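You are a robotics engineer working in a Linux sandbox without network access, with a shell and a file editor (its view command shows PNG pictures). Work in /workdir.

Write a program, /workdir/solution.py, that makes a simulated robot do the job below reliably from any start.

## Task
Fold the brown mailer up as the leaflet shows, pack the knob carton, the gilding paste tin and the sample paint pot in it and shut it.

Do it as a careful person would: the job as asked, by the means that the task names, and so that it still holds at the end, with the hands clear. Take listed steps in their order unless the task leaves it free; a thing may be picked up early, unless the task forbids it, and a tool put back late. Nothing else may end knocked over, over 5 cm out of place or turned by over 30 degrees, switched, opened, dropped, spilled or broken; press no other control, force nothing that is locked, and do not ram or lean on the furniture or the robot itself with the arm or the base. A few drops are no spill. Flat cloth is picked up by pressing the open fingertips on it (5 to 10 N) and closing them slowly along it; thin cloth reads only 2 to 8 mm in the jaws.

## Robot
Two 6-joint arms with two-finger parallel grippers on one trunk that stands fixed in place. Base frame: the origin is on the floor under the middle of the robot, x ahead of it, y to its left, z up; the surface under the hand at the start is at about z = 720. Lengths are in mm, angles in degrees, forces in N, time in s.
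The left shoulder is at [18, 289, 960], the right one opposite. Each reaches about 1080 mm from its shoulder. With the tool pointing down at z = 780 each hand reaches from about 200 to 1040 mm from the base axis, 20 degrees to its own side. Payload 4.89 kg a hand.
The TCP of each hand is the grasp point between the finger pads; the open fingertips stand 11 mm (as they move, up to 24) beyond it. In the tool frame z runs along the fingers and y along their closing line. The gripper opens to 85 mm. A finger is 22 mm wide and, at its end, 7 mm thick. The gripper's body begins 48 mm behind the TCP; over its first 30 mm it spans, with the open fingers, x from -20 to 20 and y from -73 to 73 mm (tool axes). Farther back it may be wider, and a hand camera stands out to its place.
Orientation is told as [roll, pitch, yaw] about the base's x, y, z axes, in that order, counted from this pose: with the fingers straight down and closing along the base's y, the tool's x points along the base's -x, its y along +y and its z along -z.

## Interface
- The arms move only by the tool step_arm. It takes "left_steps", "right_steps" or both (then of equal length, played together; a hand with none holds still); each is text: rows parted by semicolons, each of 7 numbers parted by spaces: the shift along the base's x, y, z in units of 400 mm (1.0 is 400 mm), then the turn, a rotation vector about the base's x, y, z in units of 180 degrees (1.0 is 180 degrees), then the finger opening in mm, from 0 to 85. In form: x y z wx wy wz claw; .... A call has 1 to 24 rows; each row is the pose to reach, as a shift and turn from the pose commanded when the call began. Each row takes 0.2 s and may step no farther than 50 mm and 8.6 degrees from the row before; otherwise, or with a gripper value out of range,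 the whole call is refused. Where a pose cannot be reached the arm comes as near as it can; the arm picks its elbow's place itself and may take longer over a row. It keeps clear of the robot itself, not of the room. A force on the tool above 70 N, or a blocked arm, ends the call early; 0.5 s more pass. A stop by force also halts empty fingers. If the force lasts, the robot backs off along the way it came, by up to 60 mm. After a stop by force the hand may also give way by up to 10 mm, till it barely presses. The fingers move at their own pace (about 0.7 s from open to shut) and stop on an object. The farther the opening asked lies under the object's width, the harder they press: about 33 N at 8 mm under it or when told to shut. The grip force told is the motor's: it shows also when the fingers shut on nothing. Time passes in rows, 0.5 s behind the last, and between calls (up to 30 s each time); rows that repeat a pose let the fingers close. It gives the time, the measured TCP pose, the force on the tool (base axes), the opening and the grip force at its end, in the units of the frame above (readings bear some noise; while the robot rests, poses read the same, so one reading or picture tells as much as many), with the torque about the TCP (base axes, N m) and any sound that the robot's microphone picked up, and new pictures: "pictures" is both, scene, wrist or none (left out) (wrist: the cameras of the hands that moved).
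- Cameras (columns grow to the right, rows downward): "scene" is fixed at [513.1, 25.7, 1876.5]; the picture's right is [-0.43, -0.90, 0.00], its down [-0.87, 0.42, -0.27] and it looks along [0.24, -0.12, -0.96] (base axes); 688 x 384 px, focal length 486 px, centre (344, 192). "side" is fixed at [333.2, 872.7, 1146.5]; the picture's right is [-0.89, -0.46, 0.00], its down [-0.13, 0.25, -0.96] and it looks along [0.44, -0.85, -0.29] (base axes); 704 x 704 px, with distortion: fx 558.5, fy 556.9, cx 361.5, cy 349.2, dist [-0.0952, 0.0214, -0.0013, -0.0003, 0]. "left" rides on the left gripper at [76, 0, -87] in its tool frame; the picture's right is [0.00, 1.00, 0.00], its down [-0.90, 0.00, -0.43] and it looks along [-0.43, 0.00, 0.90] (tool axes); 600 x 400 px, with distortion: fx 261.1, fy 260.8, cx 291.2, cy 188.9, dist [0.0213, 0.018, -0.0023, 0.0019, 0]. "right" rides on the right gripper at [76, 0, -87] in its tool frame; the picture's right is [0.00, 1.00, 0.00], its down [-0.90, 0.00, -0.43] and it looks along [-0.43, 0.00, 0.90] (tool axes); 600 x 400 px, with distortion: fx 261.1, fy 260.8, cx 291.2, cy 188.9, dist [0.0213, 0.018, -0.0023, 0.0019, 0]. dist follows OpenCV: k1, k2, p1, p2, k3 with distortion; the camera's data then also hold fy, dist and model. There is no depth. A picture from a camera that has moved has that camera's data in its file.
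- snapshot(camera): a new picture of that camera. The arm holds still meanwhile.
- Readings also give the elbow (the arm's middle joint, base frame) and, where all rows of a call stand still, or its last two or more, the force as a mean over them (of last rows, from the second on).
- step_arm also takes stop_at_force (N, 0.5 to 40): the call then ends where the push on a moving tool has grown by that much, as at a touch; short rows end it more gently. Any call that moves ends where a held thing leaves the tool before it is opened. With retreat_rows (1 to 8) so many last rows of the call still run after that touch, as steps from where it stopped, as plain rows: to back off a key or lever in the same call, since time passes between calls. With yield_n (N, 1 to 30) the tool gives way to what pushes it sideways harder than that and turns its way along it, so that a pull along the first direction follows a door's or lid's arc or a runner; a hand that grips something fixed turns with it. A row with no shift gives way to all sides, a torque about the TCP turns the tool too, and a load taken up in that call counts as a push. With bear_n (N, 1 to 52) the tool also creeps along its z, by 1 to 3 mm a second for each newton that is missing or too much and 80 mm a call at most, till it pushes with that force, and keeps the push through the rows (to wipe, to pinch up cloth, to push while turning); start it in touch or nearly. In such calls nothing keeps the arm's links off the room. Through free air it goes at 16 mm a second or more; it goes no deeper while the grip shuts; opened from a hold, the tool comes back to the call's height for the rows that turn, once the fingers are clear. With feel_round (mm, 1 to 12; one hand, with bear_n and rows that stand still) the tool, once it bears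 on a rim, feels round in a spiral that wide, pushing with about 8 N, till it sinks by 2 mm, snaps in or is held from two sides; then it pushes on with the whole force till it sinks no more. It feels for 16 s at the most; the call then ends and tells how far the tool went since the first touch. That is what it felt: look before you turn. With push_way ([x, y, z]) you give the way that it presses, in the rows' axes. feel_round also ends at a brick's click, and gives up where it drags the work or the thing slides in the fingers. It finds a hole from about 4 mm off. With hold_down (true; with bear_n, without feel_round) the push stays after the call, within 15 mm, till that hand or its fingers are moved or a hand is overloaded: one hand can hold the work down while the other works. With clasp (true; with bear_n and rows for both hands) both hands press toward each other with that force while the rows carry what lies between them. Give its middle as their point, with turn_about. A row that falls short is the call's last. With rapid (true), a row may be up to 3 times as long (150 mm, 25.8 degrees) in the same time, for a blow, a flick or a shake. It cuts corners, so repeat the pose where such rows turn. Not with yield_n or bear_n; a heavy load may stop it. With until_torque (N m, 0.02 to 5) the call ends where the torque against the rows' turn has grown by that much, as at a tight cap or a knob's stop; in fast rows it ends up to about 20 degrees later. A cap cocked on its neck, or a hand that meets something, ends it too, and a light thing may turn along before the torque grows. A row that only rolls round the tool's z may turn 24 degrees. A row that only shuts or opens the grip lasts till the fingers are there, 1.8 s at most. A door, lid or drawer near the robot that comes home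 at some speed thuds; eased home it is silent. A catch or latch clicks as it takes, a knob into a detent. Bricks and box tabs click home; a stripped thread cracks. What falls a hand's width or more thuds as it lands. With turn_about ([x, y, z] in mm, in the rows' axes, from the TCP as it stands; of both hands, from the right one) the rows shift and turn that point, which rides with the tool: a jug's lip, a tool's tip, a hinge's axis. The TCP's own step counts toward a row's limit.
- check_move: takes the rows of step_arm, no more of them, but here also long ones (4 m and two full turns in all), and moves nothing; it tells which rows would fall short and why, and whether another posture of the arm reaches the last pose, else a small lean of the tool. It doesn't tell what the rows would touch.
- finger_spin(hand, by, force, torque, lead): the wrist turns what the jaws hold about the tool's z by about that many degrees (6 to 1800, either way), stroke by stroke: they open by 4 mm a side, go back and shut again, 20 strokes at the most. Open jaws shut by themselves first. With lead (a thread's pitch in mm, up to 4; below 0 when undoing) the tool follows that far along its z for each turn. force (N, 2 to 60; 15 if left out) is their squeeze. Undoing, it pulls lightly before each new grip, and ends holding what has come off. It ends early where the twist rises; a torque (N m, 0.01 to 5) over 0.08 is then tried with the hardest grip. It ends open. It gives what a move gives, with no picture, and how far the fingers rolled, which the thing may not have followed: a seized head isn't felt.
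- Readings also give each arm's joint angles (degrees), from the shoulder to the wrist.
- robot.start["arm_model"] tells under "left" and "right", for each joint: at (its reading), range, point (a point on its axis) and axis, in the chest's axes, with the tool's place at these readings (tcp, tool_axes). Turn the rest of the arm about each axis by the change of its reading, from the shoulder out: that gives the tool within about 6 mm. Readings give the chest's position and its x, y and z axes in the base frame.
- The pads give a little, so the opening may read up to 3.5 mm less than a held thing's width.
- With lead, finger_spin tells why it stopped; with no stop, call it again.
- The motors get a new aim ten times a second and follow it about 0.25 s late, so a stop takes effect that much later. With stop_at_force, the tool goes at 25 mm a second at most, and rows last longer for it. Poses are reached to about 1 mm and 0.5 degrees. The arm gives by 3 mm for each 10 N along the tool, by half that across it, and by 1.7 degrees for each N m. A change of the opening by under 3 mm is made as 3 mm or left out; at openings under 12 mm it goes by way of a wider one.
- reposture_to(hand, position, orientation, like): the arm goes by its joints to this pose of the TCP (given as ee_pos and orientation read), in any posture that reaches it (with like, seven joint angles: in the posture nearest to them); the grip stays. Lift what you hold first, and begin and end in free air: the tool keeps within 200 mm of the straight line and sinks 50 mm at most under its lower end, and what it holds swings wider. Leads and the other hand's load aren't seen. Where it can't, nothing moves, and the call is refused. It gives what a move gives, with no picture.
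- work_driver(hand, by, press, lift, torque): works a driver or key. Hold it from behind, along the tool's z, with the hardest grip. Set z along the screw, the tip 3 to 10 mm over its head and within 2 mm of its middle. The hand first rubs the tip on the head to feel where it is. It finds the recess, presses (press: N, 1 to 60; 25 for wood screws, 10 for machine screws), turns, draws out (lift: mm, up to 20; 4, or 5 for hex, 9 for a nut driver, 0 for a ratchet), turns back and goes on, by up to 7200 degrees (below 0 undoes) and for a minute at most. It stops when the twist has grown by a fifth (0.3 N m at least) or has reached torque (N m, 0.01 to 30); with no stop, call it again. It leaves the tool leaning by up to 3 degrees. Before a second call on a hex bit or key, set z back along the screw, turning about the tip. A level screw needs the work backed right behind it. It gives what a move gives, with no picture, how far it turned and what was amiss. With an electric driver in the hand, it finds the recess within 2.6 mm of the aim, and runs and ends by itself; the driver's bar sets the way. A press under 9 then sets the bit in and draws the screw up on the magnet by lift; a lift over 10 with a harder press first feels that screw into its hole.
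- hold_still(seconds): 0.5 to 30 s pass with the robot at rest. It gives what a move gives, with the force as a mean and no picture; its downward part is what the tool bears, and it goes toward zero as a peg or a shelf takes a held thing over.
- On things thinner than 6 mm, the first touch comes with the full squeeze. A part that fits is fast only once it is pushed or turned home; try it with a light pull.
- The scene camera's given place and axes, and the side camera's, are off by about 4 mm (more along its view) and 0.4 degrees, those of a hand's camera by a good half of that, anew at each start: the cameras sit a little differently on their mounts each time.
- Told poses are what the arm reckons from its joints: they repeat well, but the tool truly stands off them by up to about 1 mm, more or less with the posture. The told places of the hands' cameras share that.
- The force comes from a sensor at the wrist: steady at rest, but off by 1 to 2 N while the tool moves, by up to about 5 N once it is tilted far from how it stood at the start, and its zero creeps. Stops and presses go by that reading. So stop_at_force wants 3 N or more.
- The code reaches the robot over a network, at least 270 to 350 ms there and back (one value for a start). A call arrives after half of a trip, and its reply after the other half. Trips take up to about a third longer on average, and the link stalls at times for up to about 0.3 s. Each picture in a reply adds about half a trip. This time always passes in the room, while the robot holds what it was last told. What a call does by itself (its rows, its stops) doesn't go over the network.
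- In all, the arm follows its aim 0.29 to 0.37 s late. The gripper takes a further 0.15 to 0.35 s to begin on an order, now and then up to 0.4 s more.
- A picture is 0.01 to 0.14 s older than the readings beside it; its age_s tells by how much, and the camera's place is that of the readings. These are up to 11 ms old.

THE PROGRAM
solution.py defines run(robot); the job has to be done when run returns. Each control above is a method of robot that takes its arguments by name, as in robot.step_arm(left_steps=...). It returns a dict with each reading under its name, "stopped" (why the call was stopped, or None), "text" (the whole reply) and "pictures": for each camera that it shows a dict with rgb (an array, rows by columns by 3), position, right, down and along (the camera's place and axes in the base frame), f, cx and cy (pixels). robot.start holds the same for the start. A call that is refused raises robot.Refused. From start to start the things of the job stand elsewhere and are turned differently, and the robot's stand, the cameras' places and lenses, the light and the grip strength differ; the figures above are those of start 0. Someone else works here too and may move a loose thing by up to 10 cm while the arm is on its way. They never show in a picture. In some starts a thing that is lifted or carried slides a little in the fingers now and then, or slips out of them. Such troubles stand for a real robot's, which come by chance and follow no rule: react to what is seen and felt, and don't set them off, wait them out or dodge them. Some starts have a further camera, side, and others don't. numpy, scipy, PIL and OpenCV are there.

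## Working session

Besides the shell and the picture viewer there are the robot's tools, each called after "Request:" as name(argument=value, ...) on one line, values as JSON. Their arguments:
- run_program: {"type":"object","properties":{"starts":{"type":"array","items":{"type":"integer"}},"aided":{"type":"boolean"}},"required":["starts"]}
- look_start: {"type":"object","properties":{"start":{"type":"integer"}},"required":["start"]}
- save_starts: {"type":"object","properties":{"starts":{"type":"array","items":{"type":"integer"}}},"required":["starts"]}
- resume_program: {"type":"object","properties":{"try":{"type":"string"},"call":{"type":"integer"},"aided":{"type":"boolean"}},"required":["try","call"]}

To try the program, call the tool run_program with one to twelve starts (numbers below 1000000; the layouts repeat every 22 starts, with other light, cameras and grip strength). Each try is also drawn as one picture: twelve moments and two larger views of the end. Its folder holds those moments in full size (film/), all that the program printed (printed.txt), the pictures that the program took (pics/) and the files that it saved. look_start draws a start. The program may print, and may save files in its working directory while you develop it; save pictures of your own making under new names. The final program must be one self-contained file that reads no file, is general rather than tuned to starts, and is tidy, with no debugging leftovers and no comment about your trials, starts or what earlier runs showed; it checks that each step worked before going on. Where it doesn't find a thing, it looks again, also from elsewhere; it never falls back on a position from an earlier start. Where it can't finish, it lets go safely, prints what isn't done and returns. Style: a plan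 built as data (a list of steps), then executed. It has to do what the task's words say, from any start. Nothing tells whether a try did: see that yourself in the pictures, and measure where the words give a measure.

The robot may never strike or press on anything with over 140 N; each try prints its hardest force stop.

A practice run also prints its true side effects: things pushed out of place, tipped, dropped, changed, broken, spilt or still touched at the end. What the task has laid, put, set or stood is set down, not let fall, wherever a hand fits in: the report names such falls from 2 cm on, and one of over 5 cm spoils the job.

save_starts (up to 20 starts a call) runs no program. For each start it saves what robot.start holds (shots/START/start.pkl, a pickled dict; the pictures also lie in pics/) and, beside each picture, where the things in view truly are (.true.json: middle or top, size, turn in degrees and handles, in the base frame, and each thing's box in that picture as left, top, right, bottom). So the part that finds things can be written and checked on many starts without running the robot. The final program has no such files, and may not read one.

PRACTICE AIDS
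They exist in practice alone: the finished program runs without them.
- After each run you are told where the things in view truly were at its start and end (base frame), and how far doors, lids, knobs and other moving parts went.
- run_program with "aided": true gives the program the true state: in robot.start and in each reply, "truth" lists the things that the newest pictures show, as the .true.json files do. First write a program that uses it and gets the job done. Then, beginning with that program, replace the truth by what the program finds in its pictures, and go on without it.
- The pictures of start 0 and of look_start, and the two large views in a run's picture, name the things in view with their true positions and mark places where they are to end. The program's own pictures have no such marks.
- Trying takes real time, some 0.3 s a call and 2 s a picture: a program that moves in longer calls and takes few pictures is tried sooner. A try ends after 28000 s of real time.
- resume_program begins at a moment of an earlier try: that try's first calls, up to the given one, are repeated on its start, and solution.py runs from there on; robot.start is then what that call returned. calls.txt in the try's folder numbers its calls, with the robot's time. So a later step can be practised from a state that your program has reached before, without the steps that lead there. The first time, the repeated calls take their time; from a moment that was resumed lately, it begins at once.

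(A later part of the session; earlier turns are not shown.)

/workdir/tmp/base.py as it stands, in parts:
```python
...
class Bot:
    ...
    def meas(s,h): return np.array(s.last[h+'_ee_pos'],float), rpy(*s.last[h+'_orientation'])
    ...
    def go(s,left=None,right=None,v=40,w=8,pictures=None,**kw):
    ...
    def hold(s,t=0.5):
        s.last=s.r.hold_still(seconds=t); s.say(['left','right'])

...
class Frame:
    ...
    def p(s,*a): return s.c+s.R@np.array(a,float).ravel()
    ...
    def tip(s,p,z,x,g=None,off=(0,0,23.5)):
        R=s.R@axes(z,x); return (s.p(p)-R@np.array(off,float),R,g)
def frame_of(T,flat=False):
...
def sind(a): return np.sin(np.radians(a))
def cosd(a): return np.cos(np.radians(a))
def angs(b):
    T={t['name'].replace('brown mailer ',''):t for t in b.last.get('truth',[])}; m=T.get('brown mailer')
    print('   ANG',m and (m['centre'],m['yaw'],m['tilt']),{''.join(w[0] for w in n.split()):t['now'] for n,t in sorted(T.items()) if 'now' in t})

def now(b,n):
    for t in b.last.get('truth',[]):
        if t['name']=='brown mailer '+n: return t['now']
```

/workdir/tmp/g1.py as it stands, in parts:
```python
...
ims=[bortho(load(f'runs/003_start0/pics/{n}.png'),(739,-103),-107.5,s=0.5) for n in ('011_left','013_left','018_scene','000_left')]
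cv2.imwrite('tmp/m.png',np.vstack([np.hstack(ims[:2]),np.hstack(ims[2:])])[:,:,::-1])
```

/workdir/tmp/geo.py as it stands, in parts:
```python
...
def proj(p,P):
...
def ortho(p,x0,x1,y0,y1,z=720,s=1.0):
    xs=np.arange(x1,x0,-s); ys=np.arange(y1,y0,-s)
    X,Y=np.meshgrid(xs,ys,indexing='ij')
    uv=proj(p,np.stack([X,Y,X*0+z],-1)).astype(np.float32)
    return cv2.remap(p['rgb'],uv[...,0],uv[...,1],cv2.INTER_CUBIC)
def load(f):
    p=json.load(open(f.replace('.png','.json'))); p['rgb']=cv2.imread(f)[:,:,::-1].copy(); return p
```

```bash
cd /workdir; tail -3 runs/009_start0/calls.txt; cat > tmp/p3.py <<'E'
def run(robot):
    b=Bot(robot)
    T={t['name'].replace('brown mailer ',''):t for t in robot.start['truth']}
    B=frame_of(T)
    xr=(0,-1,0)
    def P(a,r,t,gap=0):
        return B.tip((25,-56.5-r*cosd(a)-(1.5+gap)*sind(a),1.5+r*sind(a)-(1.5+gap)*cosd(a)),(0,sind(t),-cosd(t)),xr,off=(-11,0,23.5))
    b.go(right=[P(58,70,55)],v=10); angs(b)
    b.hold(2); angs(b)
    a0=now(b,'front wall')
    b.go(right=[P(a0,72,45,10),P(a0,48,45,8)],v=15)
    for a in (70,90,105,120,135):
        b.go(right=[P(x,48,45) for x in np.arange(max(a0,45),a,8)]+[P(a,48,45)],v=10)
        F=b.F('right')@B.R; an=now(b,'front wall')
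        print('     a',a,'is',an,'rad %.1f tan %.1f'%(-F[1]*cosd(an)+F[2]*sind(an),-F[1]*sind(an)-F[2]*cosd(an)))
        b.go(right=[P(a-15,48,45),P(a-35,48,45)],v=10); a0=now(b,'front wall'); print('     back to',a0)
    b.hold(5); angs(b)
E
cat tmp/base.py tmp/p3.py > solution.py
```

```text
35 58.3 s step_arm
36 59.8 s step_arm
37 61.3 s step_arm
```

Request:
resume_program(try="009_start0", call=37, aided=true)

```text
start 0: the program ran to its end; ended at 97 s after 14 calls; force stops 0; side effects: order box is still touched; order box front is still touched; picture: runs/010_start0/film.png
truly, at the start (base frame, mm): brown mailer middle [739.0, -103.0, 721.0], turned -107.0 degrees; knob carton middle [803.0, -414.0, 743.0], turned 97.0 degrees; brown mailer inside top [743.0, -104.0, 723.0], turned -107.0 degrees; gilding paste tin middle [719.0, -425.0, 739.0], turned 97.0 degrees; sample paint pot middle [635.0, -436.0, 745.0], turned 97.0 degrees; brown mailer left front ear middle [693.0, 32.0, 721.0], turned to -0.0 degrees (shut 90.0, open 0.0); brown mailer left wall top middle [785.0, 45.0, 721.0], turned to 0.0 degrees (shut 90.0, open 0.0); brown mailer left inner wall middle [795.0, 75.0, 721.0], turned to 0.0 degrees (shut 90.0, open 0.0); brown mailer left outer wall middle [776.0, 14.0, 721.0], turned to -0.0 degrees (shut 90.0, open 0.0); brown mailer front wall middle [658.0, -78.0, 721.0], turned to 0.0 degrees (shut 90.0, open 0.0); brown mailer right inner wall middle [683.0, -281.0, 721.0], turned to 0.0 degrees (shut 90.0, open 0.0); brown mailer left back ear middle [854.0, -19.0, 721.0], turned to 0.0 degrees (shut 90.0, open 0.0); order board middle [719.0, -425.0, 724.0], turned 97.0 degrees; brown mailer right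 wall top middle [692.0, -251.0, 721.0], turned to 0.0 degrees (shut 90.0, open 0.0); brown mailer right front ear middle [624.0, -187.0, 721.0], turned to -0.0 degrees (shut 90.0, open 0.0); brown mailer right outer wall middle [702.0, -220.0, 721.0], turned to -0.0 degrees (shut 90.0, open 0.0)
truly, at the end (base frame, mm): brown mailer middle [592.0, -17.0, 721.0], turned -104.0 degrees; knob carton middle [803.0, -414.0, 743.0], turned 97.0 degrees; brown mailer inside top [595.0, -18.0, 723.0], turned -104.0 degrees; gilding paste tin middle [719.0, -425.0, 739.0], turned 97.0 degrees; sample paint pot middle [635.0, -436.0, 745.0], turned 97.0 degrees; brown mailer front wall middle [545.0, -5.0, 749.0], turned to 106.9 degrees (shut 90.0, open 0.0); brown mailer back wall middle [675.0, -37.0, 722.0], turned to 0.0 degrees (shut 90.0, open 0.0); brown mailer right front ear middle [517.0, -117.0, 748.0], turned to -1.1 degrees (shut 90.0, open 0.0); brown mailer right back ear middle [646.0, -148.0, 722.0], turned to 0.0 degrees (shut 90.0, open 0.0); brown mailer right outer wall middle [563.0, -136.0, 722.0], turned to 0.0 degrees (shut 90.0, open 0.0); brown mailer lid middle [756.0, -57.0, 722.0], turned to -0.0 degrees (shut 90.0, open 0.0); brown mailer left back ear middle [701.0, 75.0, 722.0], turned to 0.0 degrees (shut 90.0, open 0.0); brown mailer left outer wall middle [621.0, 102.0, 722.0], turned to 0.0 degrees (shut 90.0, open 0.0); brown mailer left front ear middle [571.0, 106.0, 748.0], turned to -1.1 degrees (shut 90.0, open 0.0); brown mailer right wall top middle [555.0, -167.0, 722.0], turned to -0.0 degrees (shut 90.0, open 0.0); brown mailer right lid wing middle [733.0, -158.0, 722.0], turned to 0.0 degrees (shut 90.0, open 0.0)
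truly, parts that move: brown mailer left front ear turns from 90 (shut) to 0 (open) degrees: -0 at the start, -3.6 to -0 on the way, -1.1 at the end; brown mailer left wall top turns from 90 (shut) to 0 (open) degrees: 0 at the start, 0 to 0 on the way, 0 at the end; brown mailer left inner wall turns from 90 (shut) to 0 (open) degrees: 0 at the start, 0 to 0 on the way, 0 at the end; brown mailer left outer wall turns from 90 (shut) to 0 (open) degrees: -0 at the start, -0 to -0 on the way, 0 at the end; brown mailer front wall turns from 90 (shut) to 0 (open) degrees: 0 at the start, 0 to 136.7 on the way, 106.9 at the end; brown mailer right inner wall turns from 90 (shut) to 0 (open) degrees: 0 at the start, 0 to 0 on the way, 0 at the end; brown mailer left back ear turns from 90 (shut) to 0 (open) degrees: 0 at the start, 0 to 0 on the way, 0 at the end; brown mailer right wall top turns from 90 (shut) to 0 (open) degrees: 0 at the start, 0 to 0 on the way, -0 at the end
, -13.4, 781.2] [0.5, -54.8, -13.8] err [ 2.9 -1.  -3.3] F [0.0, -4.4, -0.5] w 0.0 24.7  
   ANG ([592.0, -17.0, 721.0], -104.0, 0) {'bw': 0.0, 'fw': 25.2, 'lbe': 0.0, 'lfe': 0.0, 'low': 0.0, 'l': -0.0, 'rbe': 0.0, 'rfe': 0.0, 'rlw': 0.0, 'row': 0.1, 'rwt': 0.0}
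t65.6/114 l [627.5, -38.1, 746.6] [-13.6, -7.7, -102.3] err [0. 0. 0.] F [3.4, 1.1, 29.3] w 0.0 22.9  
t65.6/114 r [472.0, -13.3, 781.1] [0.5, -54.7, -13.7] err [ 2.9 -0.9 -3.4] F [0.2, -4.4, -0.6] w 0.0 24.7  
   ANG ([592.0, -17.0, 721.0], -104.0, 0) {'bw': 0.0, 'fw': 25.2, 'lbe': 0.0, 'lfe': 0.0, 'low': 0.0, 'l': -0.0, 'rbe': 0.0, 'rfe': 0.0, 'rlw': 0.0, 'row': 0.1, 'rwt': 0.0}
t67.9/120 r [461.4, -10.1, 744.4] [0.2, -44.5, -13.5] err [0.  0.4 2.2] F [-9.5, -2.5, 15.2] w 0.0 24.9  
t70.3/126 r [492.5, -18.4, 770.1] [0.0, -44.2, -13.3] err [ 2.3 -0.9 -4.8] F [-4.2, -3.0, -3.6] w 0.0 23.2  
     a 70 is 70.8 rad -2.3 tan 4.4
t72.2/131 r [471.9, -13.5, 753.3] [0.0, -44.6, -13.4] err [ 3.5 -1.3 -3.3] F [0.7, -4.3, 1.0] w 0.0 23.8  
     back to 37.5
t74.7/138 r [507.7, -22.1, 774.7] [0.0, -44.3, -13.3] err [ 1.7 -0.7 -3.6] F [-4.6, -2.5, -2.0] w 0.0 22.9  
     a 90 is 93.1 rad -2.2 tan 3.8
t76.6/143 r [482.9, -16.0, 765.6] [0.1, -44.5, -13.4] err [ 3.4 -1.1 -3.2] F [0.7, -3.8, 0.5] w 0.0 24.9  
     back to 57.1
t79.1/149 r [520.8, -25.3, 774.3] [0.1, -44.4, -13.4] err [ 2.7 -1.  -2.8] F [-3.8, -2.5, -0.3] w 0.0 23.3  
     a 105 is 110.0 rad -1.3 tan 2.8
t80.9/155 r [493.0, -18.4, 771.7] [0.0, -44.5, -13.4] err [ 2.8 -0.9 -3.2] F [0.0, -3.0, -0.4] w 0.0 22.7  
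     back to 73.1
t83.4/162 r [532.1, -27.5, 769.6] [0.1, -44.5, -13.4] err [ 2.6 -0.4 -3.1] F [-3.8, -2.1, 0.6] w 0.0 23.0  
     a 120 is 125.1 rad -1.3 tan 3.0
t85.3/167 r [504.8, -21.4, 774.5] [0.0, -44.5, -13.4] err [ 2.8 -1.  -3.5] F [-0.5, -3.0, 0.2] w 0.0 22.9  
     back to 89.3
t87.9/174 r [540.1, -29.5, 764.7] [0.0, -44.3, -13.5] err [ 0.7  0.  -0.6] F [-9.9, -3.7, 4.5] w 0.0 23.1  
     a 135 is 136.7 rad -3.3 tan 9.3
t90.7/182 r [518.4, -24.2, 774.3] [0.0, -44.5, -13.4] err [ 4.3 -0.8 -3.6] F [-1.6, -4.1, 0.5] w 0.0 23.1  
     back to 106.9
t96.5/197 l [627.4, -38.3, 746.6] [-13.6, -7.7, -102.3] err [-0.1 -0.2  0. ] F [3.2, 0.8, 29.0] w 0.0 23.2  
t96.5/197 r [518.4, -24.1, 774.2] [0.0, -44.5, -13.4] err [ 4.3 -0.7 -3.7] F [-1.6, -4.3, 0.7] w 0.0 23.3  
   ANG ([592.0, -17.0, 721.0], -104.0, 0) {'bw': 0.0, 'fw': 106.9, 'lbe': 0.0, 'lfe': -1.1, 'low': 0.0, 'l': -0.0, 'rbe': 0.0, 'rfe': -1.1, 'rlw': 0.0, 'row': 0.0, 'rwt': -0.0}
```

```bash
cd /workdir; D=$(ls -d runs/* | tail -1); echo $D; cut -c1-200 $D/printed.txt | head -14
```

```text
runs/010_start0
frame [592.  -16.6] -103.7
t62.8/108 r [472.0, -13.4, 781.2] [0.5, -54.8, -13.8] err [ 2.9 -1.  -3.3] F [0.0, -4.4, -0.5] w 0.0 24.7  
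   ANG ([592.0, -17.0, 721.0], -104.0, 0) {'bw': 0.0, 'fw': 25.2, 'lbe': 0.0, 'lfe': 0.0, 'low': 0.0, 'l': -0.0, 'rbe': 0.0, 'rfe': 0.0, 'rlw': 0.0, 'row': 0.1, 'rwt': 0.0}
t65.6/114 l [627.5, -38.1, 746.6] [-13.6, -7.7, -102.3] err [0. 0. 0.] F [3.4, 1.1, 29.3] w 0.0 22.9  
t65.6/114 r [472.0, -13.3, 781.1] [0.5, -54.7, -13.7] err [ 2.9 -0.9 -3.4] F [0.2, -4.4, -0.6] w 0.0 24.7  
   ANG ([592.0, -17.0, 721.0], -104.0, 0) {'bw': 0.0, 'fw': 25.2, 'lbe': 0.0, 'lfe': 0.0, 'low': 0.0, 'l': -0.0, 'rbe': 0.0, 'rfe': 0.0, 'rlw': 0.0, 'row': 0.1, 'rwt': 0.0}
t67.9/120 r [461.4, -10.1, 744.4] [0.2, -44.5, -13.5] err [0.  0.4 2.2] F [-9.5, -2.5, 15.2] w 0.0 24.9  
t70.3/126 r [492.5, -18.4, 770.1] [0.0, -44.2, -13.3] err [ 2.3 -0.9 -4.8] F [-4.2, -3.0, -3.6] w 0.0 23.2  
     a 70 is 70.8 rad -2.3 tan 4.4
t72.2/131 r [471.9, -13.5, 753.3] [0.0, -44.6, -13.4] err [ 3.5 -1.3 -3.3] F [0.7, -4.3, 1.0] w 0.0 23.8  
     back to 37.5
t74.7/138 r [507.7, -22.1, 774.7] [0.0, -44.3, -13.3] err [ 1.7 -0.7 -3.6] F [-4.6, -2.5, -2.0] w 0.0 22.9  
     a 90 is 93.1 rad -2.2 tan 3.8
t76.6/143 r [482.9, -16.0, 765.6] [0.1, -44.5, -13.4] err [ 3.4 -1.1 -3.2] F [0.7, -3.8, 0.5] w 0.0 24.9  
```

```bash
cd /workdir; tail -2 runs/010_start0/calls.txt; cat > tmp/p3.py <<'E'
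def run(robot):
    b=Bot(robot)
    T={t['name'].replace('brown mailer ',''):t for t in robot.start['truth']}
    B=frame_of(T)
    xr=(0,-1,0)
    def P(a,r,t,gap=0):
        return B.tip((25,-56.5-r*cosd(a)-(1.5+gap)*sind(a),1.5+r*sind(a)-(1.5+gap)*cosd(a)),(0,sind(t),-cosd(t)),xr,off=(-11,0,23.5))
    out=[P(a,48,45) for a in (100,85,70,55,45)]
    b.go(right=out,v=20); angs(b)
    b.cmd['right']=b.meas('right')
    b.hold(3); angs(b)
    for a,hold in ((130,0),(130,6),(145,0),(160,0)):
        b.go(right=[P(x,48,45) for x in np.arange(60,a,15)]+[P(a,48,45)],v=15)
        F=b.F('right')@B.R-np.array([0.2,-4.4,-0.6])@B.R; an=now(b,'front wall')
        print('     a',a,'is',an,'rad %.1f tan %.1f'%(-F[1]*cosd(an)+F[2]*sind(an),-F[1]*sind(an)-F[2]*cosd(an))); angs(b)
        if hold: b.go(right=[(None,)]*24)
        b.go(right=[P(x,48,45) for x in np.arange(a-15,50,-15)],v=20); print('     back to',now(b,'front wall'))
E
cat tmp/base.py tmp/p3.py > solution.py
```

```text
50 90.7 s step_arm
51 96.5 s hold_still
```

Request:
resume_program(try="010_start0", call=51, aided=true)

```text
start 0: the program ran to its end; ended at 127 s after 11 calls; force stops 0; side effects: order box is still touched; picture: runs/011_start0/film.png
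truly, at the start (base frame, mm): brown mailer middle [739.0, -103.0, 721.0], turned -107.0 degrees; knob carton middle [803.0, -414.0, 743.0], turned 97.0 degrees; brown mailer inside top [743.0, -104.0, 723.0], turned -107.0 degrees; gilding paste tin middle [719.0, -425.0, 739.0], turned 97.0 degrees; sample paint pot middle [635.0, -436.0, 745.0], turned 97.0 degrees; brown mailer left front ear middle [693.0, 32.0, 721.0], turned to -0.0 degrees (shut 90.0, open 0.0); brown mailer left wall top middle [785.0, 45.0, 721.0], turned to 0.0 degrees (shut 90.0, open 0.0); brown mailer left inner wall middle [795.0, 75.0, 721.0], turned to 0.0 degrees (shut 90.0, open 0.0); brown mailer left outer wall middle [776.0, 14.0, 721.0], turned to -0.0 degrees (shut 90.0, open 0.0); brown mailer front wall middle [658.0, -78.0, 721.0], turned to 0.0 degrees (shut 90.0, open 0.0); brown mailer right inner wall middle [683.0, -281.0, 721.0], turned to 0.0 degrees (shut 90.0, open 0.0); brown mailer left back ear middle [854.0, -19.0, 721.0], turned to 0.0 degrees (shut 90.0, open 0.0); order board middle [719.0, -425.0, 724.0], turned 97.0 degrees; brown mailer right wall top middle [692.0, -251.0, 721.0], turned to 0.0 degrees (shut 90.0, open 0.0); brown mailer right front ear middle [624.0, -187.0, 721.0], turned to -0.0 degrees (shut 90.0, open 0.0); brown mailer right outer wall middle [702.0, -220.0, 721.0], turned to -0.0 degrees (shut 90.0, open 0.0)
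truly, at the end (base frame, mm): brown mailer middle [592.0, -17.0, 721.0], turned -104.0 degrees; knob carton middle [803.0, -414.0, 743.0], turned 97.0 degrees; brown mailer inside top [595.0, -18.0, 723.0], turned -104.0 degrees; gilding paste tin middle [719.0, -425.0, 739.0], turned 97.0 degrees; sample paint pot middle [635.0, -436.0, 745.0], turned 97.0 degrees; brown mailer front wall middle [533.0, -3.0, 750.0], turned to 83.1 degrees (shut 90.0, open 0.0); brown mailer back wall middle [675.0, -37.0, 722.0], turned to 0.0 degrees (shut 90.0, open 0.0); brown mailer right front ear middle [497.0, -110.0, 748.0], turned to -23.4 degrees (shut 90.0, open 0.0); brown mailer right back ear middle [646.0, -148.0, 722.0], turned to 0.0 degrees (shut 90.0, open 0.0); brown mailer right outer wall middle [563.0, -136.0, 722.0], turned to 0.0 degrees (shut 90.0, open 0.0); brown mailer lid middle [756.0, -57.0, 722.0], turned to -0.0 degrees (shut 90.0, open 0.0); brown mailer left back ear middle [701.0, 75.0, 722.0], turned to 0.0 degrees (shut 90.0, open 0.0); brown mailer left front ear middle [551.0, 109.0, 748.0], turned to -23.4 degrees (shut 90.0, open 0.0); brown mailer left outer wall middle [621.0, 102.0, 722.0], turned to 0.0 degrees (shut 90.0, open 0.0); brown mailer right wall top middle [555.0, -167.0, 722.0], turned to 0.0 degrees (shut 90.0, open 0.0); brown mailer right lid wing middle [733.0, -158.0, 722.0], turned to 0.0 degrees (shut 90.0, open 0.0)
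truly, parts that move: brown mailer left front ear turns from 90 (shut) to 0 (open) degrees: -0 at the start, -23.7 to -0 on the way, -23.4 at the end; brown mailer left wall top turns from 90 (shut) to 0 (open) degrees: 0 at the start, 0 to 0 on the way, 0 at the end; brown mailer left inner wall turns from 90 (shut) to 0 (open) degrees: 0 at the start, 0 to 0 on the way, 0 at the end; brown mailer left outer wall turns from 90 (shut) to 0 (open) degrees: -0 at the start, -0 to -0 on the way, 0 at the end; brown mailer front wall turns from 90 (shut) to 0 (open) degrees: 0 at the start, 0 to 146.5 on the way, 83.1 at the end; brown mailer right inner wall turns from 90 (shut) to 0 (open) degrees: 0 at the start, 0 to 0 on the way, 0 at the end; brown mailer left back ear turns from 90 (shut) to 0 (open) degrees: 0 at the start, 0 to 0 on the way, 0 at the end; brown mailer right wall top turns from 90 (shut) to 0 (open) degrees: 0 at the start, 0 to 0 on the way, 0 at the end
0.0 24.7  
   ANG ([592.0, -17.0, 721.0], -104.0, 0) {'bw': 0.0, 'fw': 71.8, 'lbe': 0.0, 'lfe': -1.1, 'low': 0.0, 'l': -0.0, 'rbe': 0.0, 'rfe': -1.1, 'rlw': 0.0, 'row': 0.0, 'rwt': -0.0}
t102.5/117 l [627.4, -38.3, 746.6] [-13.6, -7.7, -102.3] err [0. 0. 0.] F [3.1, 0.9, 29.4] w 0.0 22.9  
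t102.5/117 r [473.4, -14.8, 763.4] [-0.1, -45.1, -13.3] err [ 0.1  0.  -0.1] F [0.9, -3.8, 0.7] w 0.0 24.9  
   ANG ([592.0, -17.0, 721.0], -104.0, 0) {'bw': 0.0, 'fw': 71.8, 'lbe': 0.0, 'lfe': -1.1, 'low': 0.0, 'l': -0.0, 'rbe': 0.0, 'rfe': -1.1, 'rlw': 0.0, 'row': 0.0, 'rwt': -0.0}
t104.8/123 r [535.5, -28.4, 768.4] [-0.1, -45.1, -13.4] err [-0.7  0.9  0.3] F [-3.3, -4.0, 0.6] w 0.0 23.2  
     a 130 is 129.4 rad -1.3 tan 3.5
   ANG ([592.0, -17.0, 721.0], -104.0, 0) {'bw': 0.0, 'fw': 129.4, 'lbe': 0.0, 'lfe': -1.1, 'low': 0.0, 'l': -0.0, 'rbe': 0.0, 'rfe': -1.1, 'rlw': 0.0, 'row': 0.0, 'rwt': -0.0}
t106.9/128 r [479.1, -14.9, 768.4] [-0.1, -45.1, -13.3] err [-0.2  0.7 -0.4] F [0.3, -3.5, 0.5] w 0.0 24.9  
     back to 72.4
t109.2/134 r [535.3, -28.6, 767.8] [-0.1, -45.1, -13.3] err [-0.9  0.7 -0.3] F [-3.0, -3.9, 1.2] w 0.0 23.1  
     a 130 is 129.7 rad -0.7 tan 3.6
   ANG ([592.0, -17.0, 721.0], -104.0, 0) {'bw': 0.0, 'fw': 129.7, 'lbe': 0.0, 'lfe': -1.1, 'low': 0.0, 'l': -0.0, 'rbe': 0.0, 'rfe': -1.1, 'rlw': 0.0, 'row': 0.0, 'rwt': -0.0}
t115.1/149 r [535.4, -28.6, 767.7] [-0.1, -45.1, -13.4] err [-0.8  0.7 -0.4] F [-3.3, -3.5, 1.3] w 0.0 22.7  
t117.1/155 r [479.1, -15.5, 767.9] [-0.1, -45.1, -13.3] err [-0.2  0.1 -0.9] F [0.0, -3.9, 0.5] w 0.0 25.1  
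     back to 74.0
t119.6/162 r [540.6, -29.8, 763.4] [-0.1, -44.8, -13.3] err [-4.1  1.6  4.3] F [-12.8, -2.7, 11.2] w 0.0 23.2  
     a 145 is 139.6 rad -2.3 tan 17.4
   ANG ([592.0, -17.0, 721.0], -104.0, 0) {'bw': 0.0, 'fw': 139.6, 'lbe': 0.0, 'lfe': -8.3, 'low': 0.0, 'l': -0.0, 'rbe': 0.0, 'rfe': -8.3, 'rlw': 0.0, 'row': 0.0, 'rwt': -0.0}
t121.9/168 r [479.1, -15.1, 768.1] [-0.1, -45.1, -13.3] err [-0.2  0.5 -0.7] F [0.3, -4.3, -0.1] w 0.0 24.8  
     back to 77.6
t124.7/176 r [542.6, -30.3, 760.6] [0.0, -45.0, -13.3] err [-8.1  2.5 12.4] F [-24.9, -3.7, 31.4] w 0.0 23.3  
     a 160 is 146.5 rad -2.8 tan 40.2
   ANG ([592.0, -17.0, 721.0], -104.0, 0) {'bw': 0.0, 'fw': 146.5, 'lbe': 0.0, 'lfe': -23.7, 'low': 0.0, 'l': -0.0, 'rbe': 0.0, 'rfe': -23.7, 'rlw': 0.0, 'row': 0.0, 'rwt': 0.0}
t127.2/183 r [487.3, -17.8, 756.1] [0.0, -45.1, -13.9] err [  8.   -2.2 -12.7] F [0.3, -3.9, -0.1] w 0.0 24.8  
     back to 83.2
```

```bash
cd /workdir; D=$(ls -d runs/* | tail -1); echo $D; cut -c1-200 $D/printed.txt | head -12
```

```text
runs/011_start0
frame [591.8 -17. ] -103.54
t98.6/108 r [473.3, -14.8, 763.5] [-0.1, -45.1, -13.4] err [ 0.  -0.6  0.3] F [1.2, -3.8, 0.5] w 0.0 24.7  
   ANG ([592.0, -17.0, 721.0], -104.0, 0) {'bw': 0.0, 'fw': 71.8, 'lbe': 0.0, 'lfe': -1.1, 'low': 0.0, 'l': -0.0, 'rbe': 0.0, 'rfe': -1.1, 'rlw': 0.0, 'row': 0.0, 'rwt': -0.0}
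t102.5/117 l [627.4, -38.3, 746.6] [-13.6, -7.7, -102.3] err [0. 0. 0.] F [3.1, 0.9, 29.4] w 0.0 22.9  
t102.5/117 r [473.4, -14.8, 763.4] [-0.1, -45.1, -13.3] err [ 0.1  0.  -0.1] F [0.9, -3.8, 0.7] w 0.0 24.9  
   ANG ([592.0, -17.0, 721.0], -104.0, 0) {'bw': 0.0, 'fw': 71.8, 'lbe': 0.0, 'lfe': -1.1, 'low': 0.0, 'l': -0.0, 'rbe': 0.0, 'rfe': -1.1, 'rlw': 0.0, 'row': 0.0, 'rwt': -0.0}
t104.8/123 r [535.5, -28.4, 768.4] [-0.1, -45.1, -13.4] err [-0.7  0.9  0.3] F [-3.3, -4.0, 0.6] w 0.0 23.2  
     a 130 is 129.4 rad -1.3 tan 3.5
   ANG ([592.0, -17.0, 721.0], -104.0, 0) {'bw': 0.0, 'fw': 129.4, 'lbe': 0.0, 'lfe': -1.1, 'low': 0.0, 'l': -0.0, 'rbe': 0.0, 'rfe': -1.1, 'rlw': 0.0, 'row': 0.0, 'rwt': -0.0}
t106.9/128 r [479.1, -14.9, 768.4] [-0.1, -45.1, -13.3] err [-0.2  0.7 -0.4] F [0.3, -3.5, 0.5] w 0.0 24.9  
     back to 72.4
t109.2/134 r [535.3, -28.6, 767.8] [-0.1, -45.1, -13.3] err [-0.9  0.7 -0.3] F [-3.0, -3.9, 1.2] w 0.0 23.1  
```

```bash
cd /workdir; cat > tmp/ov3.py <<'E'
import sys; sys.path.insert(0,'tmp')
from geo import *
for i in range(22):
    s=pickle.load(open(f'shots/{i}/start.pkl','rb'))
    im=ortho(s['pictures']['scene'],200,600,-400,100,s=2).astype(float)
    g=np.median(im,1); b=g[:,2]/(g.sum(1)+1); L=g.sum(1)
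    d=np.abs(np.diff(cv2.blur(L[:,None],(1,3))[:,0])); k=np.argmax(d)
    print(i,600-2*k,end=' | ')
E
python3 tmp/ov3.py
cat > tmp/g2.py <<'E'
import sys; sys.path.insert(0,'tmp')
from geo import *
def bortho(p,c,yaw,box,z=723,s=0.2):
    a=np.radians(yaw); R=np.array([[np.cos(a),-np.sin(a),0],[np.sin(a),np.cos(a),0],[0,0,1]])
    U,V=np.meshgrid(np.arange(box[0],box[1],s),np.arange(box[3],box[2],-s))
    P=np.stack([U,V,U*0],-1)@R.T+[c[0],c[1],z]
    uv=proj(p,P).astype(np.float32)
    im=cv2.remap(p['rgb'],uv[...,0],uv[...,1],cv2.INTER_CUBIC)
    for u in range(-300,300,10):
        x=int((u-box[0])/s); y=int((box[3]-u)/s)
        for v in range(-300,300,10): cv2.circle(im,(x,int((box[3]-v)/s)),1,(255,0,0) if u%50==0 or v%50==0 else (0,0,255),-1)
        if u%50==0: cv2.putText(im,str(u),(x,12),0,.45,(255,255,0)); cv2.putText(im,str(u),(0,y),0,.45,(255,255,0))
    return im
a=bortho(load('runs/005_start0/pics/020_right.png'),(590,-15.6),-104.15,(-230,230,-125,60),s=0.28)
b=bortho(load('runs/004_start0/pics/018_scene.png' if 0 else glob.glob('runs/005_start0/pics/018_scene.png')[0]),(590,-15.6),-104.15,(-230,230,50,290),s=0.28)
cv2.imwrite('tmp/m.png',np.vstack([b,a])[:,:,::-1])
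E
python3 tmp/g2.py
```

```text
0 356 | 1 370 | 2 312 | 3 362 | 4 308 | 5 368 | 6 358 | 7 366 | 8 360 | 9 358 | 10 366 | 11 346 | 12 252 | 13 358 | 14 232 | 15 306 | 16 354 | 17 380 | 18 432 | 19 362 | 20 354 | 21 386 | 
```

View /workdir/tmp/m.png

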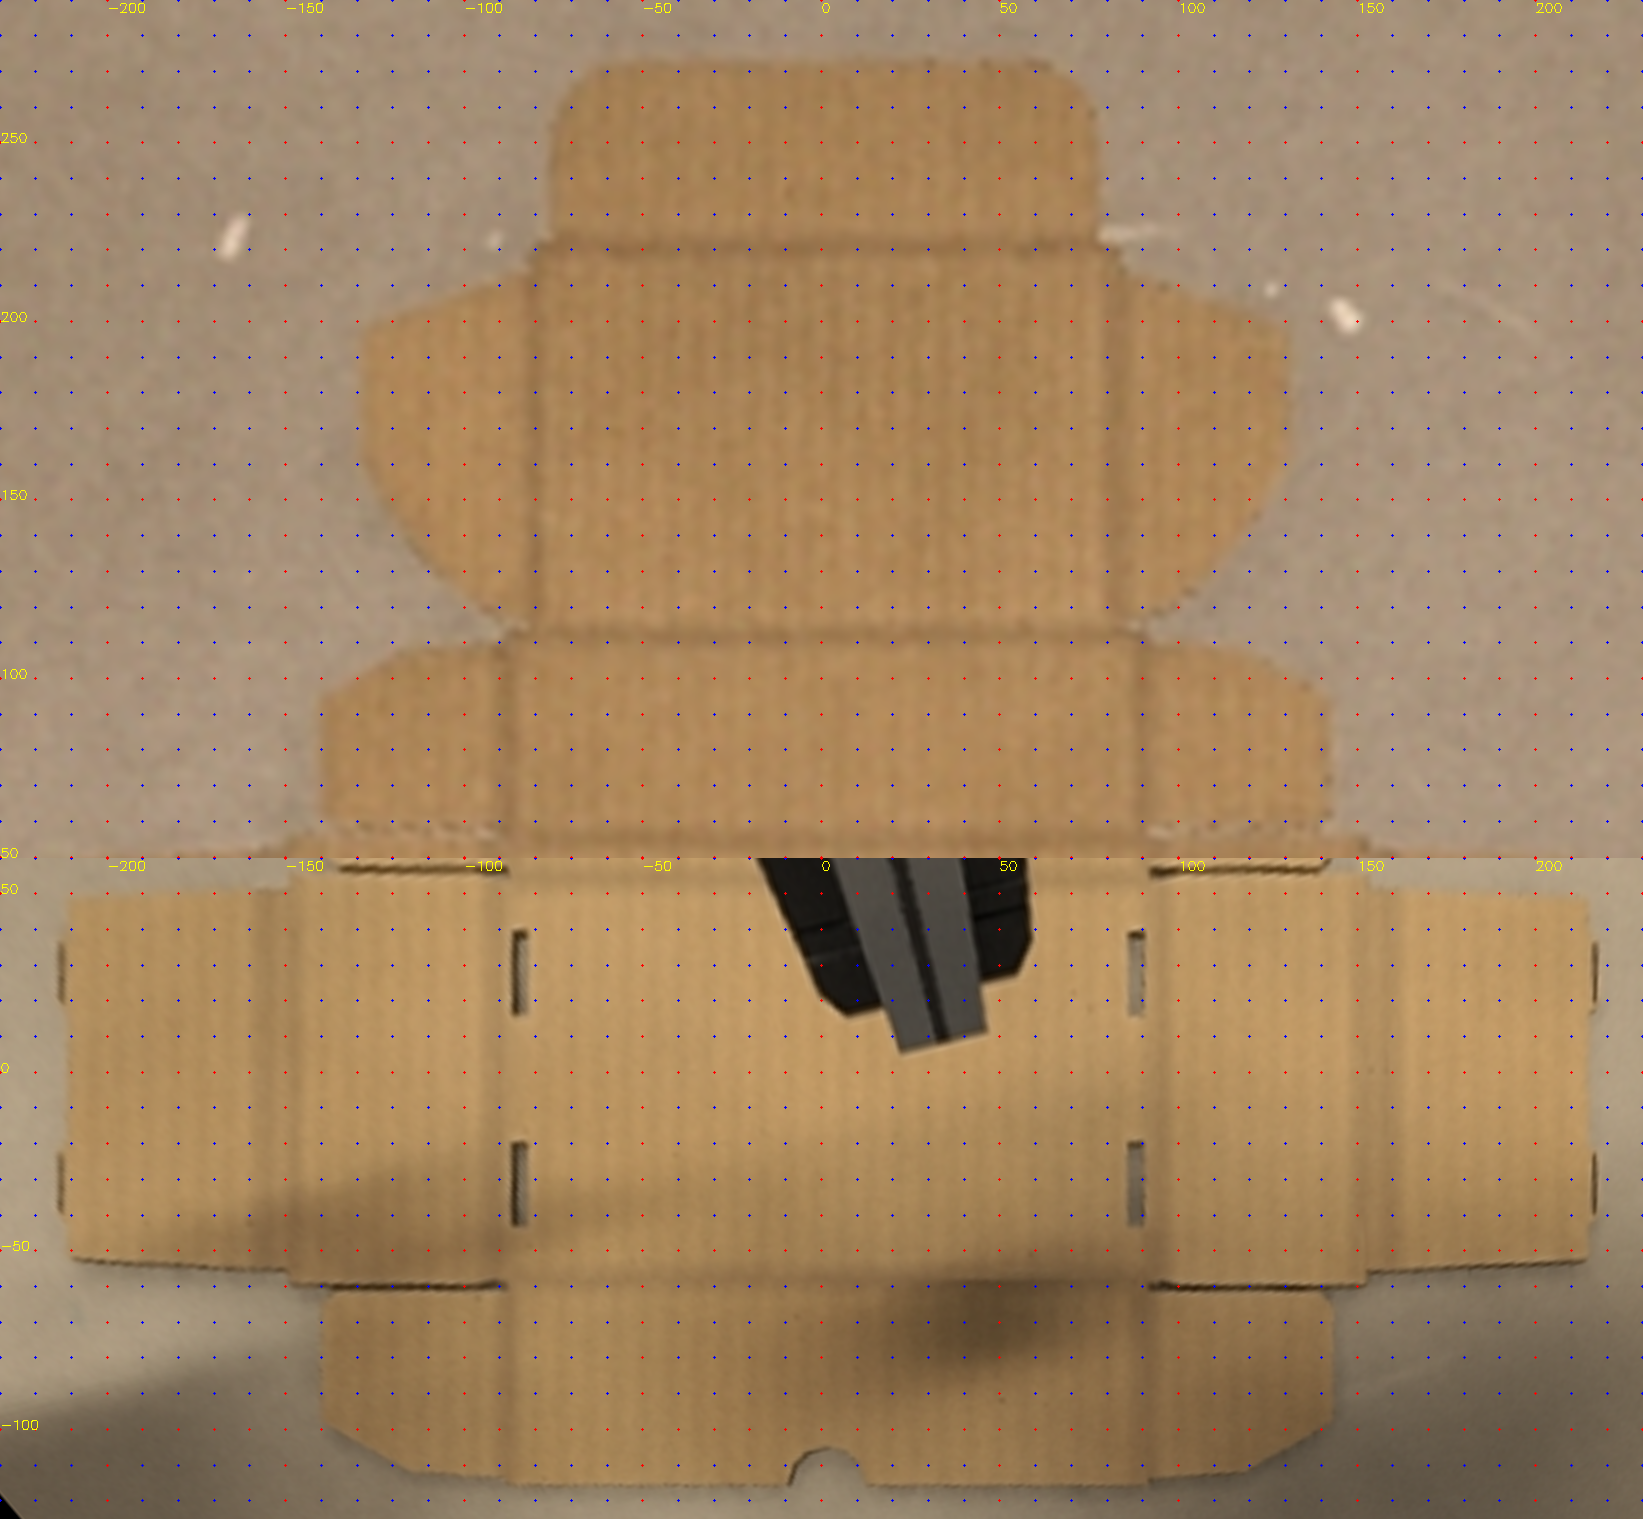

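```bash
cd /workdir; ls; ls tmp runs; cat tmp/base.py
```

```text
pics
runs
shots
solution.py
start0
tmp
runs:
003_start0
004_start0
005_start0
006_start0
007_start0
008_start0
009_start0
010_start0
011_start0

tmp:
base.py
dry.py
g1.py
g2.py
geo.py
kin.py
m.png
mont.py
o.png
ov.py
ov0.png
ov1.png
ov2.png
ov2.py
ov3.png
ov3.py
p1.py
p2.py
p3.py
import numpy as np, cv2, pickle, time
T0=time.time()
from scipy.spatial.transform import Rotation as Rot
R0=np.diag([-1.,1,-1])
def rpy(r,p,y): return Rot.from_euler('xyz',[r,p,y],degrees=True).as_matrix()@R0
def rot(axis,deg):
    a=np.array(axis,float); return Rot.from_rotvec(a/np.linalg.norm(a)*np.radians(deg)).as_matrix()
def lean_yaw(h,R):
    z=R[:,2]; c=np.cross([0,0,-1],z); n=np.linalg.norm(c)
    rv=c/max(n,1e-9)*np.arctan2(n,-z[2])
    Y=Rot.from_rotvec(-rv).as_matrix()@R@R0
    yaw=np.degrees(np.arctan2(Y[1,0],Y[0,0])); mid=-35 if h=='left' else 35
    return np.r_[np.degrees(rv[:2]),(yaw-mid+180)%360-180+mid]
def from_lean_yaw(a): return Rot.from_rotvec([a[0],a[1],0],degrees=True).as_matrix()@rot((0,0,1),a[2])@R0
class Bot:
    def __init__(s,robot):
        s.r=robot; s.last=robot.start
        s.cmd={h:s.meas(h) for h in('left','right')}
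        s.grip={h:min(85,s.last[h+'_gripper_width']) for h in('left','right')}
    def meas(s,h): return np.array(s.last[h+'_ee_pos'],float), rpy(*s.last[h+'_orientation'])
    def F(s,h): return np.array(s.last[h+'_contact_force'],float)
    def interp(s,h,wps,v,w):
        p,R=s.cmd[h]; g=s.grip[h]; out=[]
        for wp in wps:
            p1=p if wp[0] is None else np.array(wp[0],float); R1=R if len(wp)<2 or wp[1] is None else wp[1]
            g=g if len(wp)<3 or wp[2] is None else wp[2]
            a0,a1=lean_yaw(h,R),lean_yaw(h,R1)
            ang=np.hypot(np.linalg.norm((a1-a0)[:2]),abs((a1-a0)[2])+0.3*np.linalg.norm((a1-a0)[:2])*(abs((a1-a0)[2])>5))
            n=max(1,int(np.ceil(max(np.linalg.norm(p1-p)/v,np.degrees(0)+ang/w)-1e-6)))
            for i in range(1,n+1): out.append((p+(p1-p)*i/n,from_lean_yaw(a0+(a1-a0)*i/n),g))
            p,R=p1,R1
        return out
    def go(s,left=None,right=None,v=40,w=8,pictures=None,**kw):
        rows={h:s.interp(h,x,v,w) for h,x in(('left',left),('right',right)) if x}
        n=max(map(len,rows.values()))
        for h in rows: rows[h]+=[rows[h][-1]]*(n-len(rows[h]))
        for k in range(0,n,24):
            a=dict(kw)
            for h in rows:
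                p0,Q=s.cmd[h]
                a[h+'_steps']='; '.join(' '.join('%.5f'%x for x in[*((p-p0)/400),*(Rot.from_matrix(R@Q.T).as_rotvec()/np.pi),g]) for p,R,g in rows[h][k:k+24])
            if pictures and k+24>=n: a['pictures']=pictures
            s.last=s.r.step_arm(**a)
            for h in rows:
                p,R,g=rows[h][k:k+24][-1]; s.cmd[h]=(p,R); s.grip[h]=g
            s.say(rows)
            extra=[l for l in s.last['text'].split('\n') if not any(l.startswith(k) for k in('time','left_','right_','chest','left j','right j','stops so','stopped in'))]
            if extra: print('   >>',extra)
            far=any(np.linalg.norm(s.meas(h)[0]-s.cmd[h][0])>12 for h in rows)
            if s.last['stopped'] or far or 'bear_n' in kw or 'yield_n' in kw:
                for h in rows: s.cmd[h]=s.meas(h)
                if s.last['stopped'] or far: break
        return s.last
    def say(s,hs):
        L=s.last
        for h in hs: print('t%.1f/%.0f'%(L['time'],time.time()-T0),h[0],L[h+'_ee_pos'],L[h+'_orientation'],'err',np.round(s.meas(h)[0]-s.cmd[h][0],1),'F',L[h+'_contact_force'],'w',L[h+'_gripper_width'],L[h+'_grasp_force'],(L['stopped'] or '')[:70],L.get('sound',''))
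    def snap(s,*cams):
        for c in cams: r=s.r.snapshot(camera=c)
        return r

    def truth(s,cams=('scene',),show=True):
        T={}
        for c in cams:
            r=s.r.snapshot(camera=c)
            T.update({t['name'].replace('brown mailer ',''):t for t in r['truth']})
        m=T.get('brown mailer')
        if show: print('TRUTH',m and (m['centre'],m['yaw'],m['tilt']),{''.join(w[0] for w in n.split()):t['now'] for n,t in sorted(T.items()) if 'now' in t})
        return T
    def hold(s,t=0.5):
        s.last=s.r.hold_still(seconds=t); s.say(['left','right'])

def unit(a): a=np.array(a,float); return a/np.linalg.norm(a)
def axes(z,x):
    z=unit(z); x=unit(np.array(x,float)-z*np.dot(x,z)); return np.column_stack([x,np.cross(z,x),z])
PIV={'back wall':(0,56.5),'front wall':(0,-56.5),'left outer wall':(-93.3,0),'right outer wall':(93.3,0),'brown mailer':(0,0)}
FLAT={'left front ear':(-90,-86.3),'right front ear':(90,-86.3),'left back ear':(-90,86.3),'right back ear':(90,86.3),'left inner wall':(-158,0),'right inner wall':(158,0),'left wall top':(-151.3,0),'right wall top':(151.3,0),'lid':(0,114.7),'tuck flap':(0,224.4),'left lid wing':(-81.7,168),'right lid wing':(81.7,168)}
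class Frame:
    def __init__(s,c,yaw): s.c=np.array([c[0],c[1],720.]); s.yaw=yaw; s.R=rot((0,0,1),yaw)
    def p(s,*a): return s.c+s.R@np.array(a,float).ravel()
    def inv(s,p): return (np.array(p)-s.c)@s.R
    def tip(s,p,z,x,g=None,off=(0,0,23.5)):
        R=s.R@axes(z,x); return (s.p(p)-R@np.array(off,float),R,g)
def frame_of(T,flat=False):
    M=dict(PIV,**FLAT) if flat else PIV
    A=np.array([M[n] for n in M if n in T]); B=np.array([T[n].get('pivot',T[n]['centre'])[:2] for n in M if n in T])
    a=A-A.mean(0); q=B-B.mean(0)
    yaw=np.arctan2((a[:,0]*q[:,1]-a[:,1]*q[:,0]).sum(),(a*q).sum())
    if len(A)<3: yaw=np.radians(T['brown mailer']['yaw'])
    R=rot((0,0,1),np.degrees(yaw))[:2,:2]; c=B.mean(0)-R@A.mean(0)
    print('frame',np.round(c,1),round(np.degrees(yaw),2))
    return Frame(c,np.degrees(yaw))
def sind(a): return np.sin(np.radians(a))
def cosd(a): return np.cos(np.radians(a))
def angs(b):
    T={t['name'].replace('brown mailer ',''):t for t in b.last.get('truth',[])}; m=T.get('brown mailer')
    print('   ANG',m and (m['centre'],m['yaw'],m['tilt']),{''.join(w[0] for w in n.split()):t['now'] for n,t in sorted(T.items()) if 'now' in t})

def now(b,n):
    for t in b.last.get('truth',[]):
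        if t['name']=='brown mailer '+n: return t['now']
```

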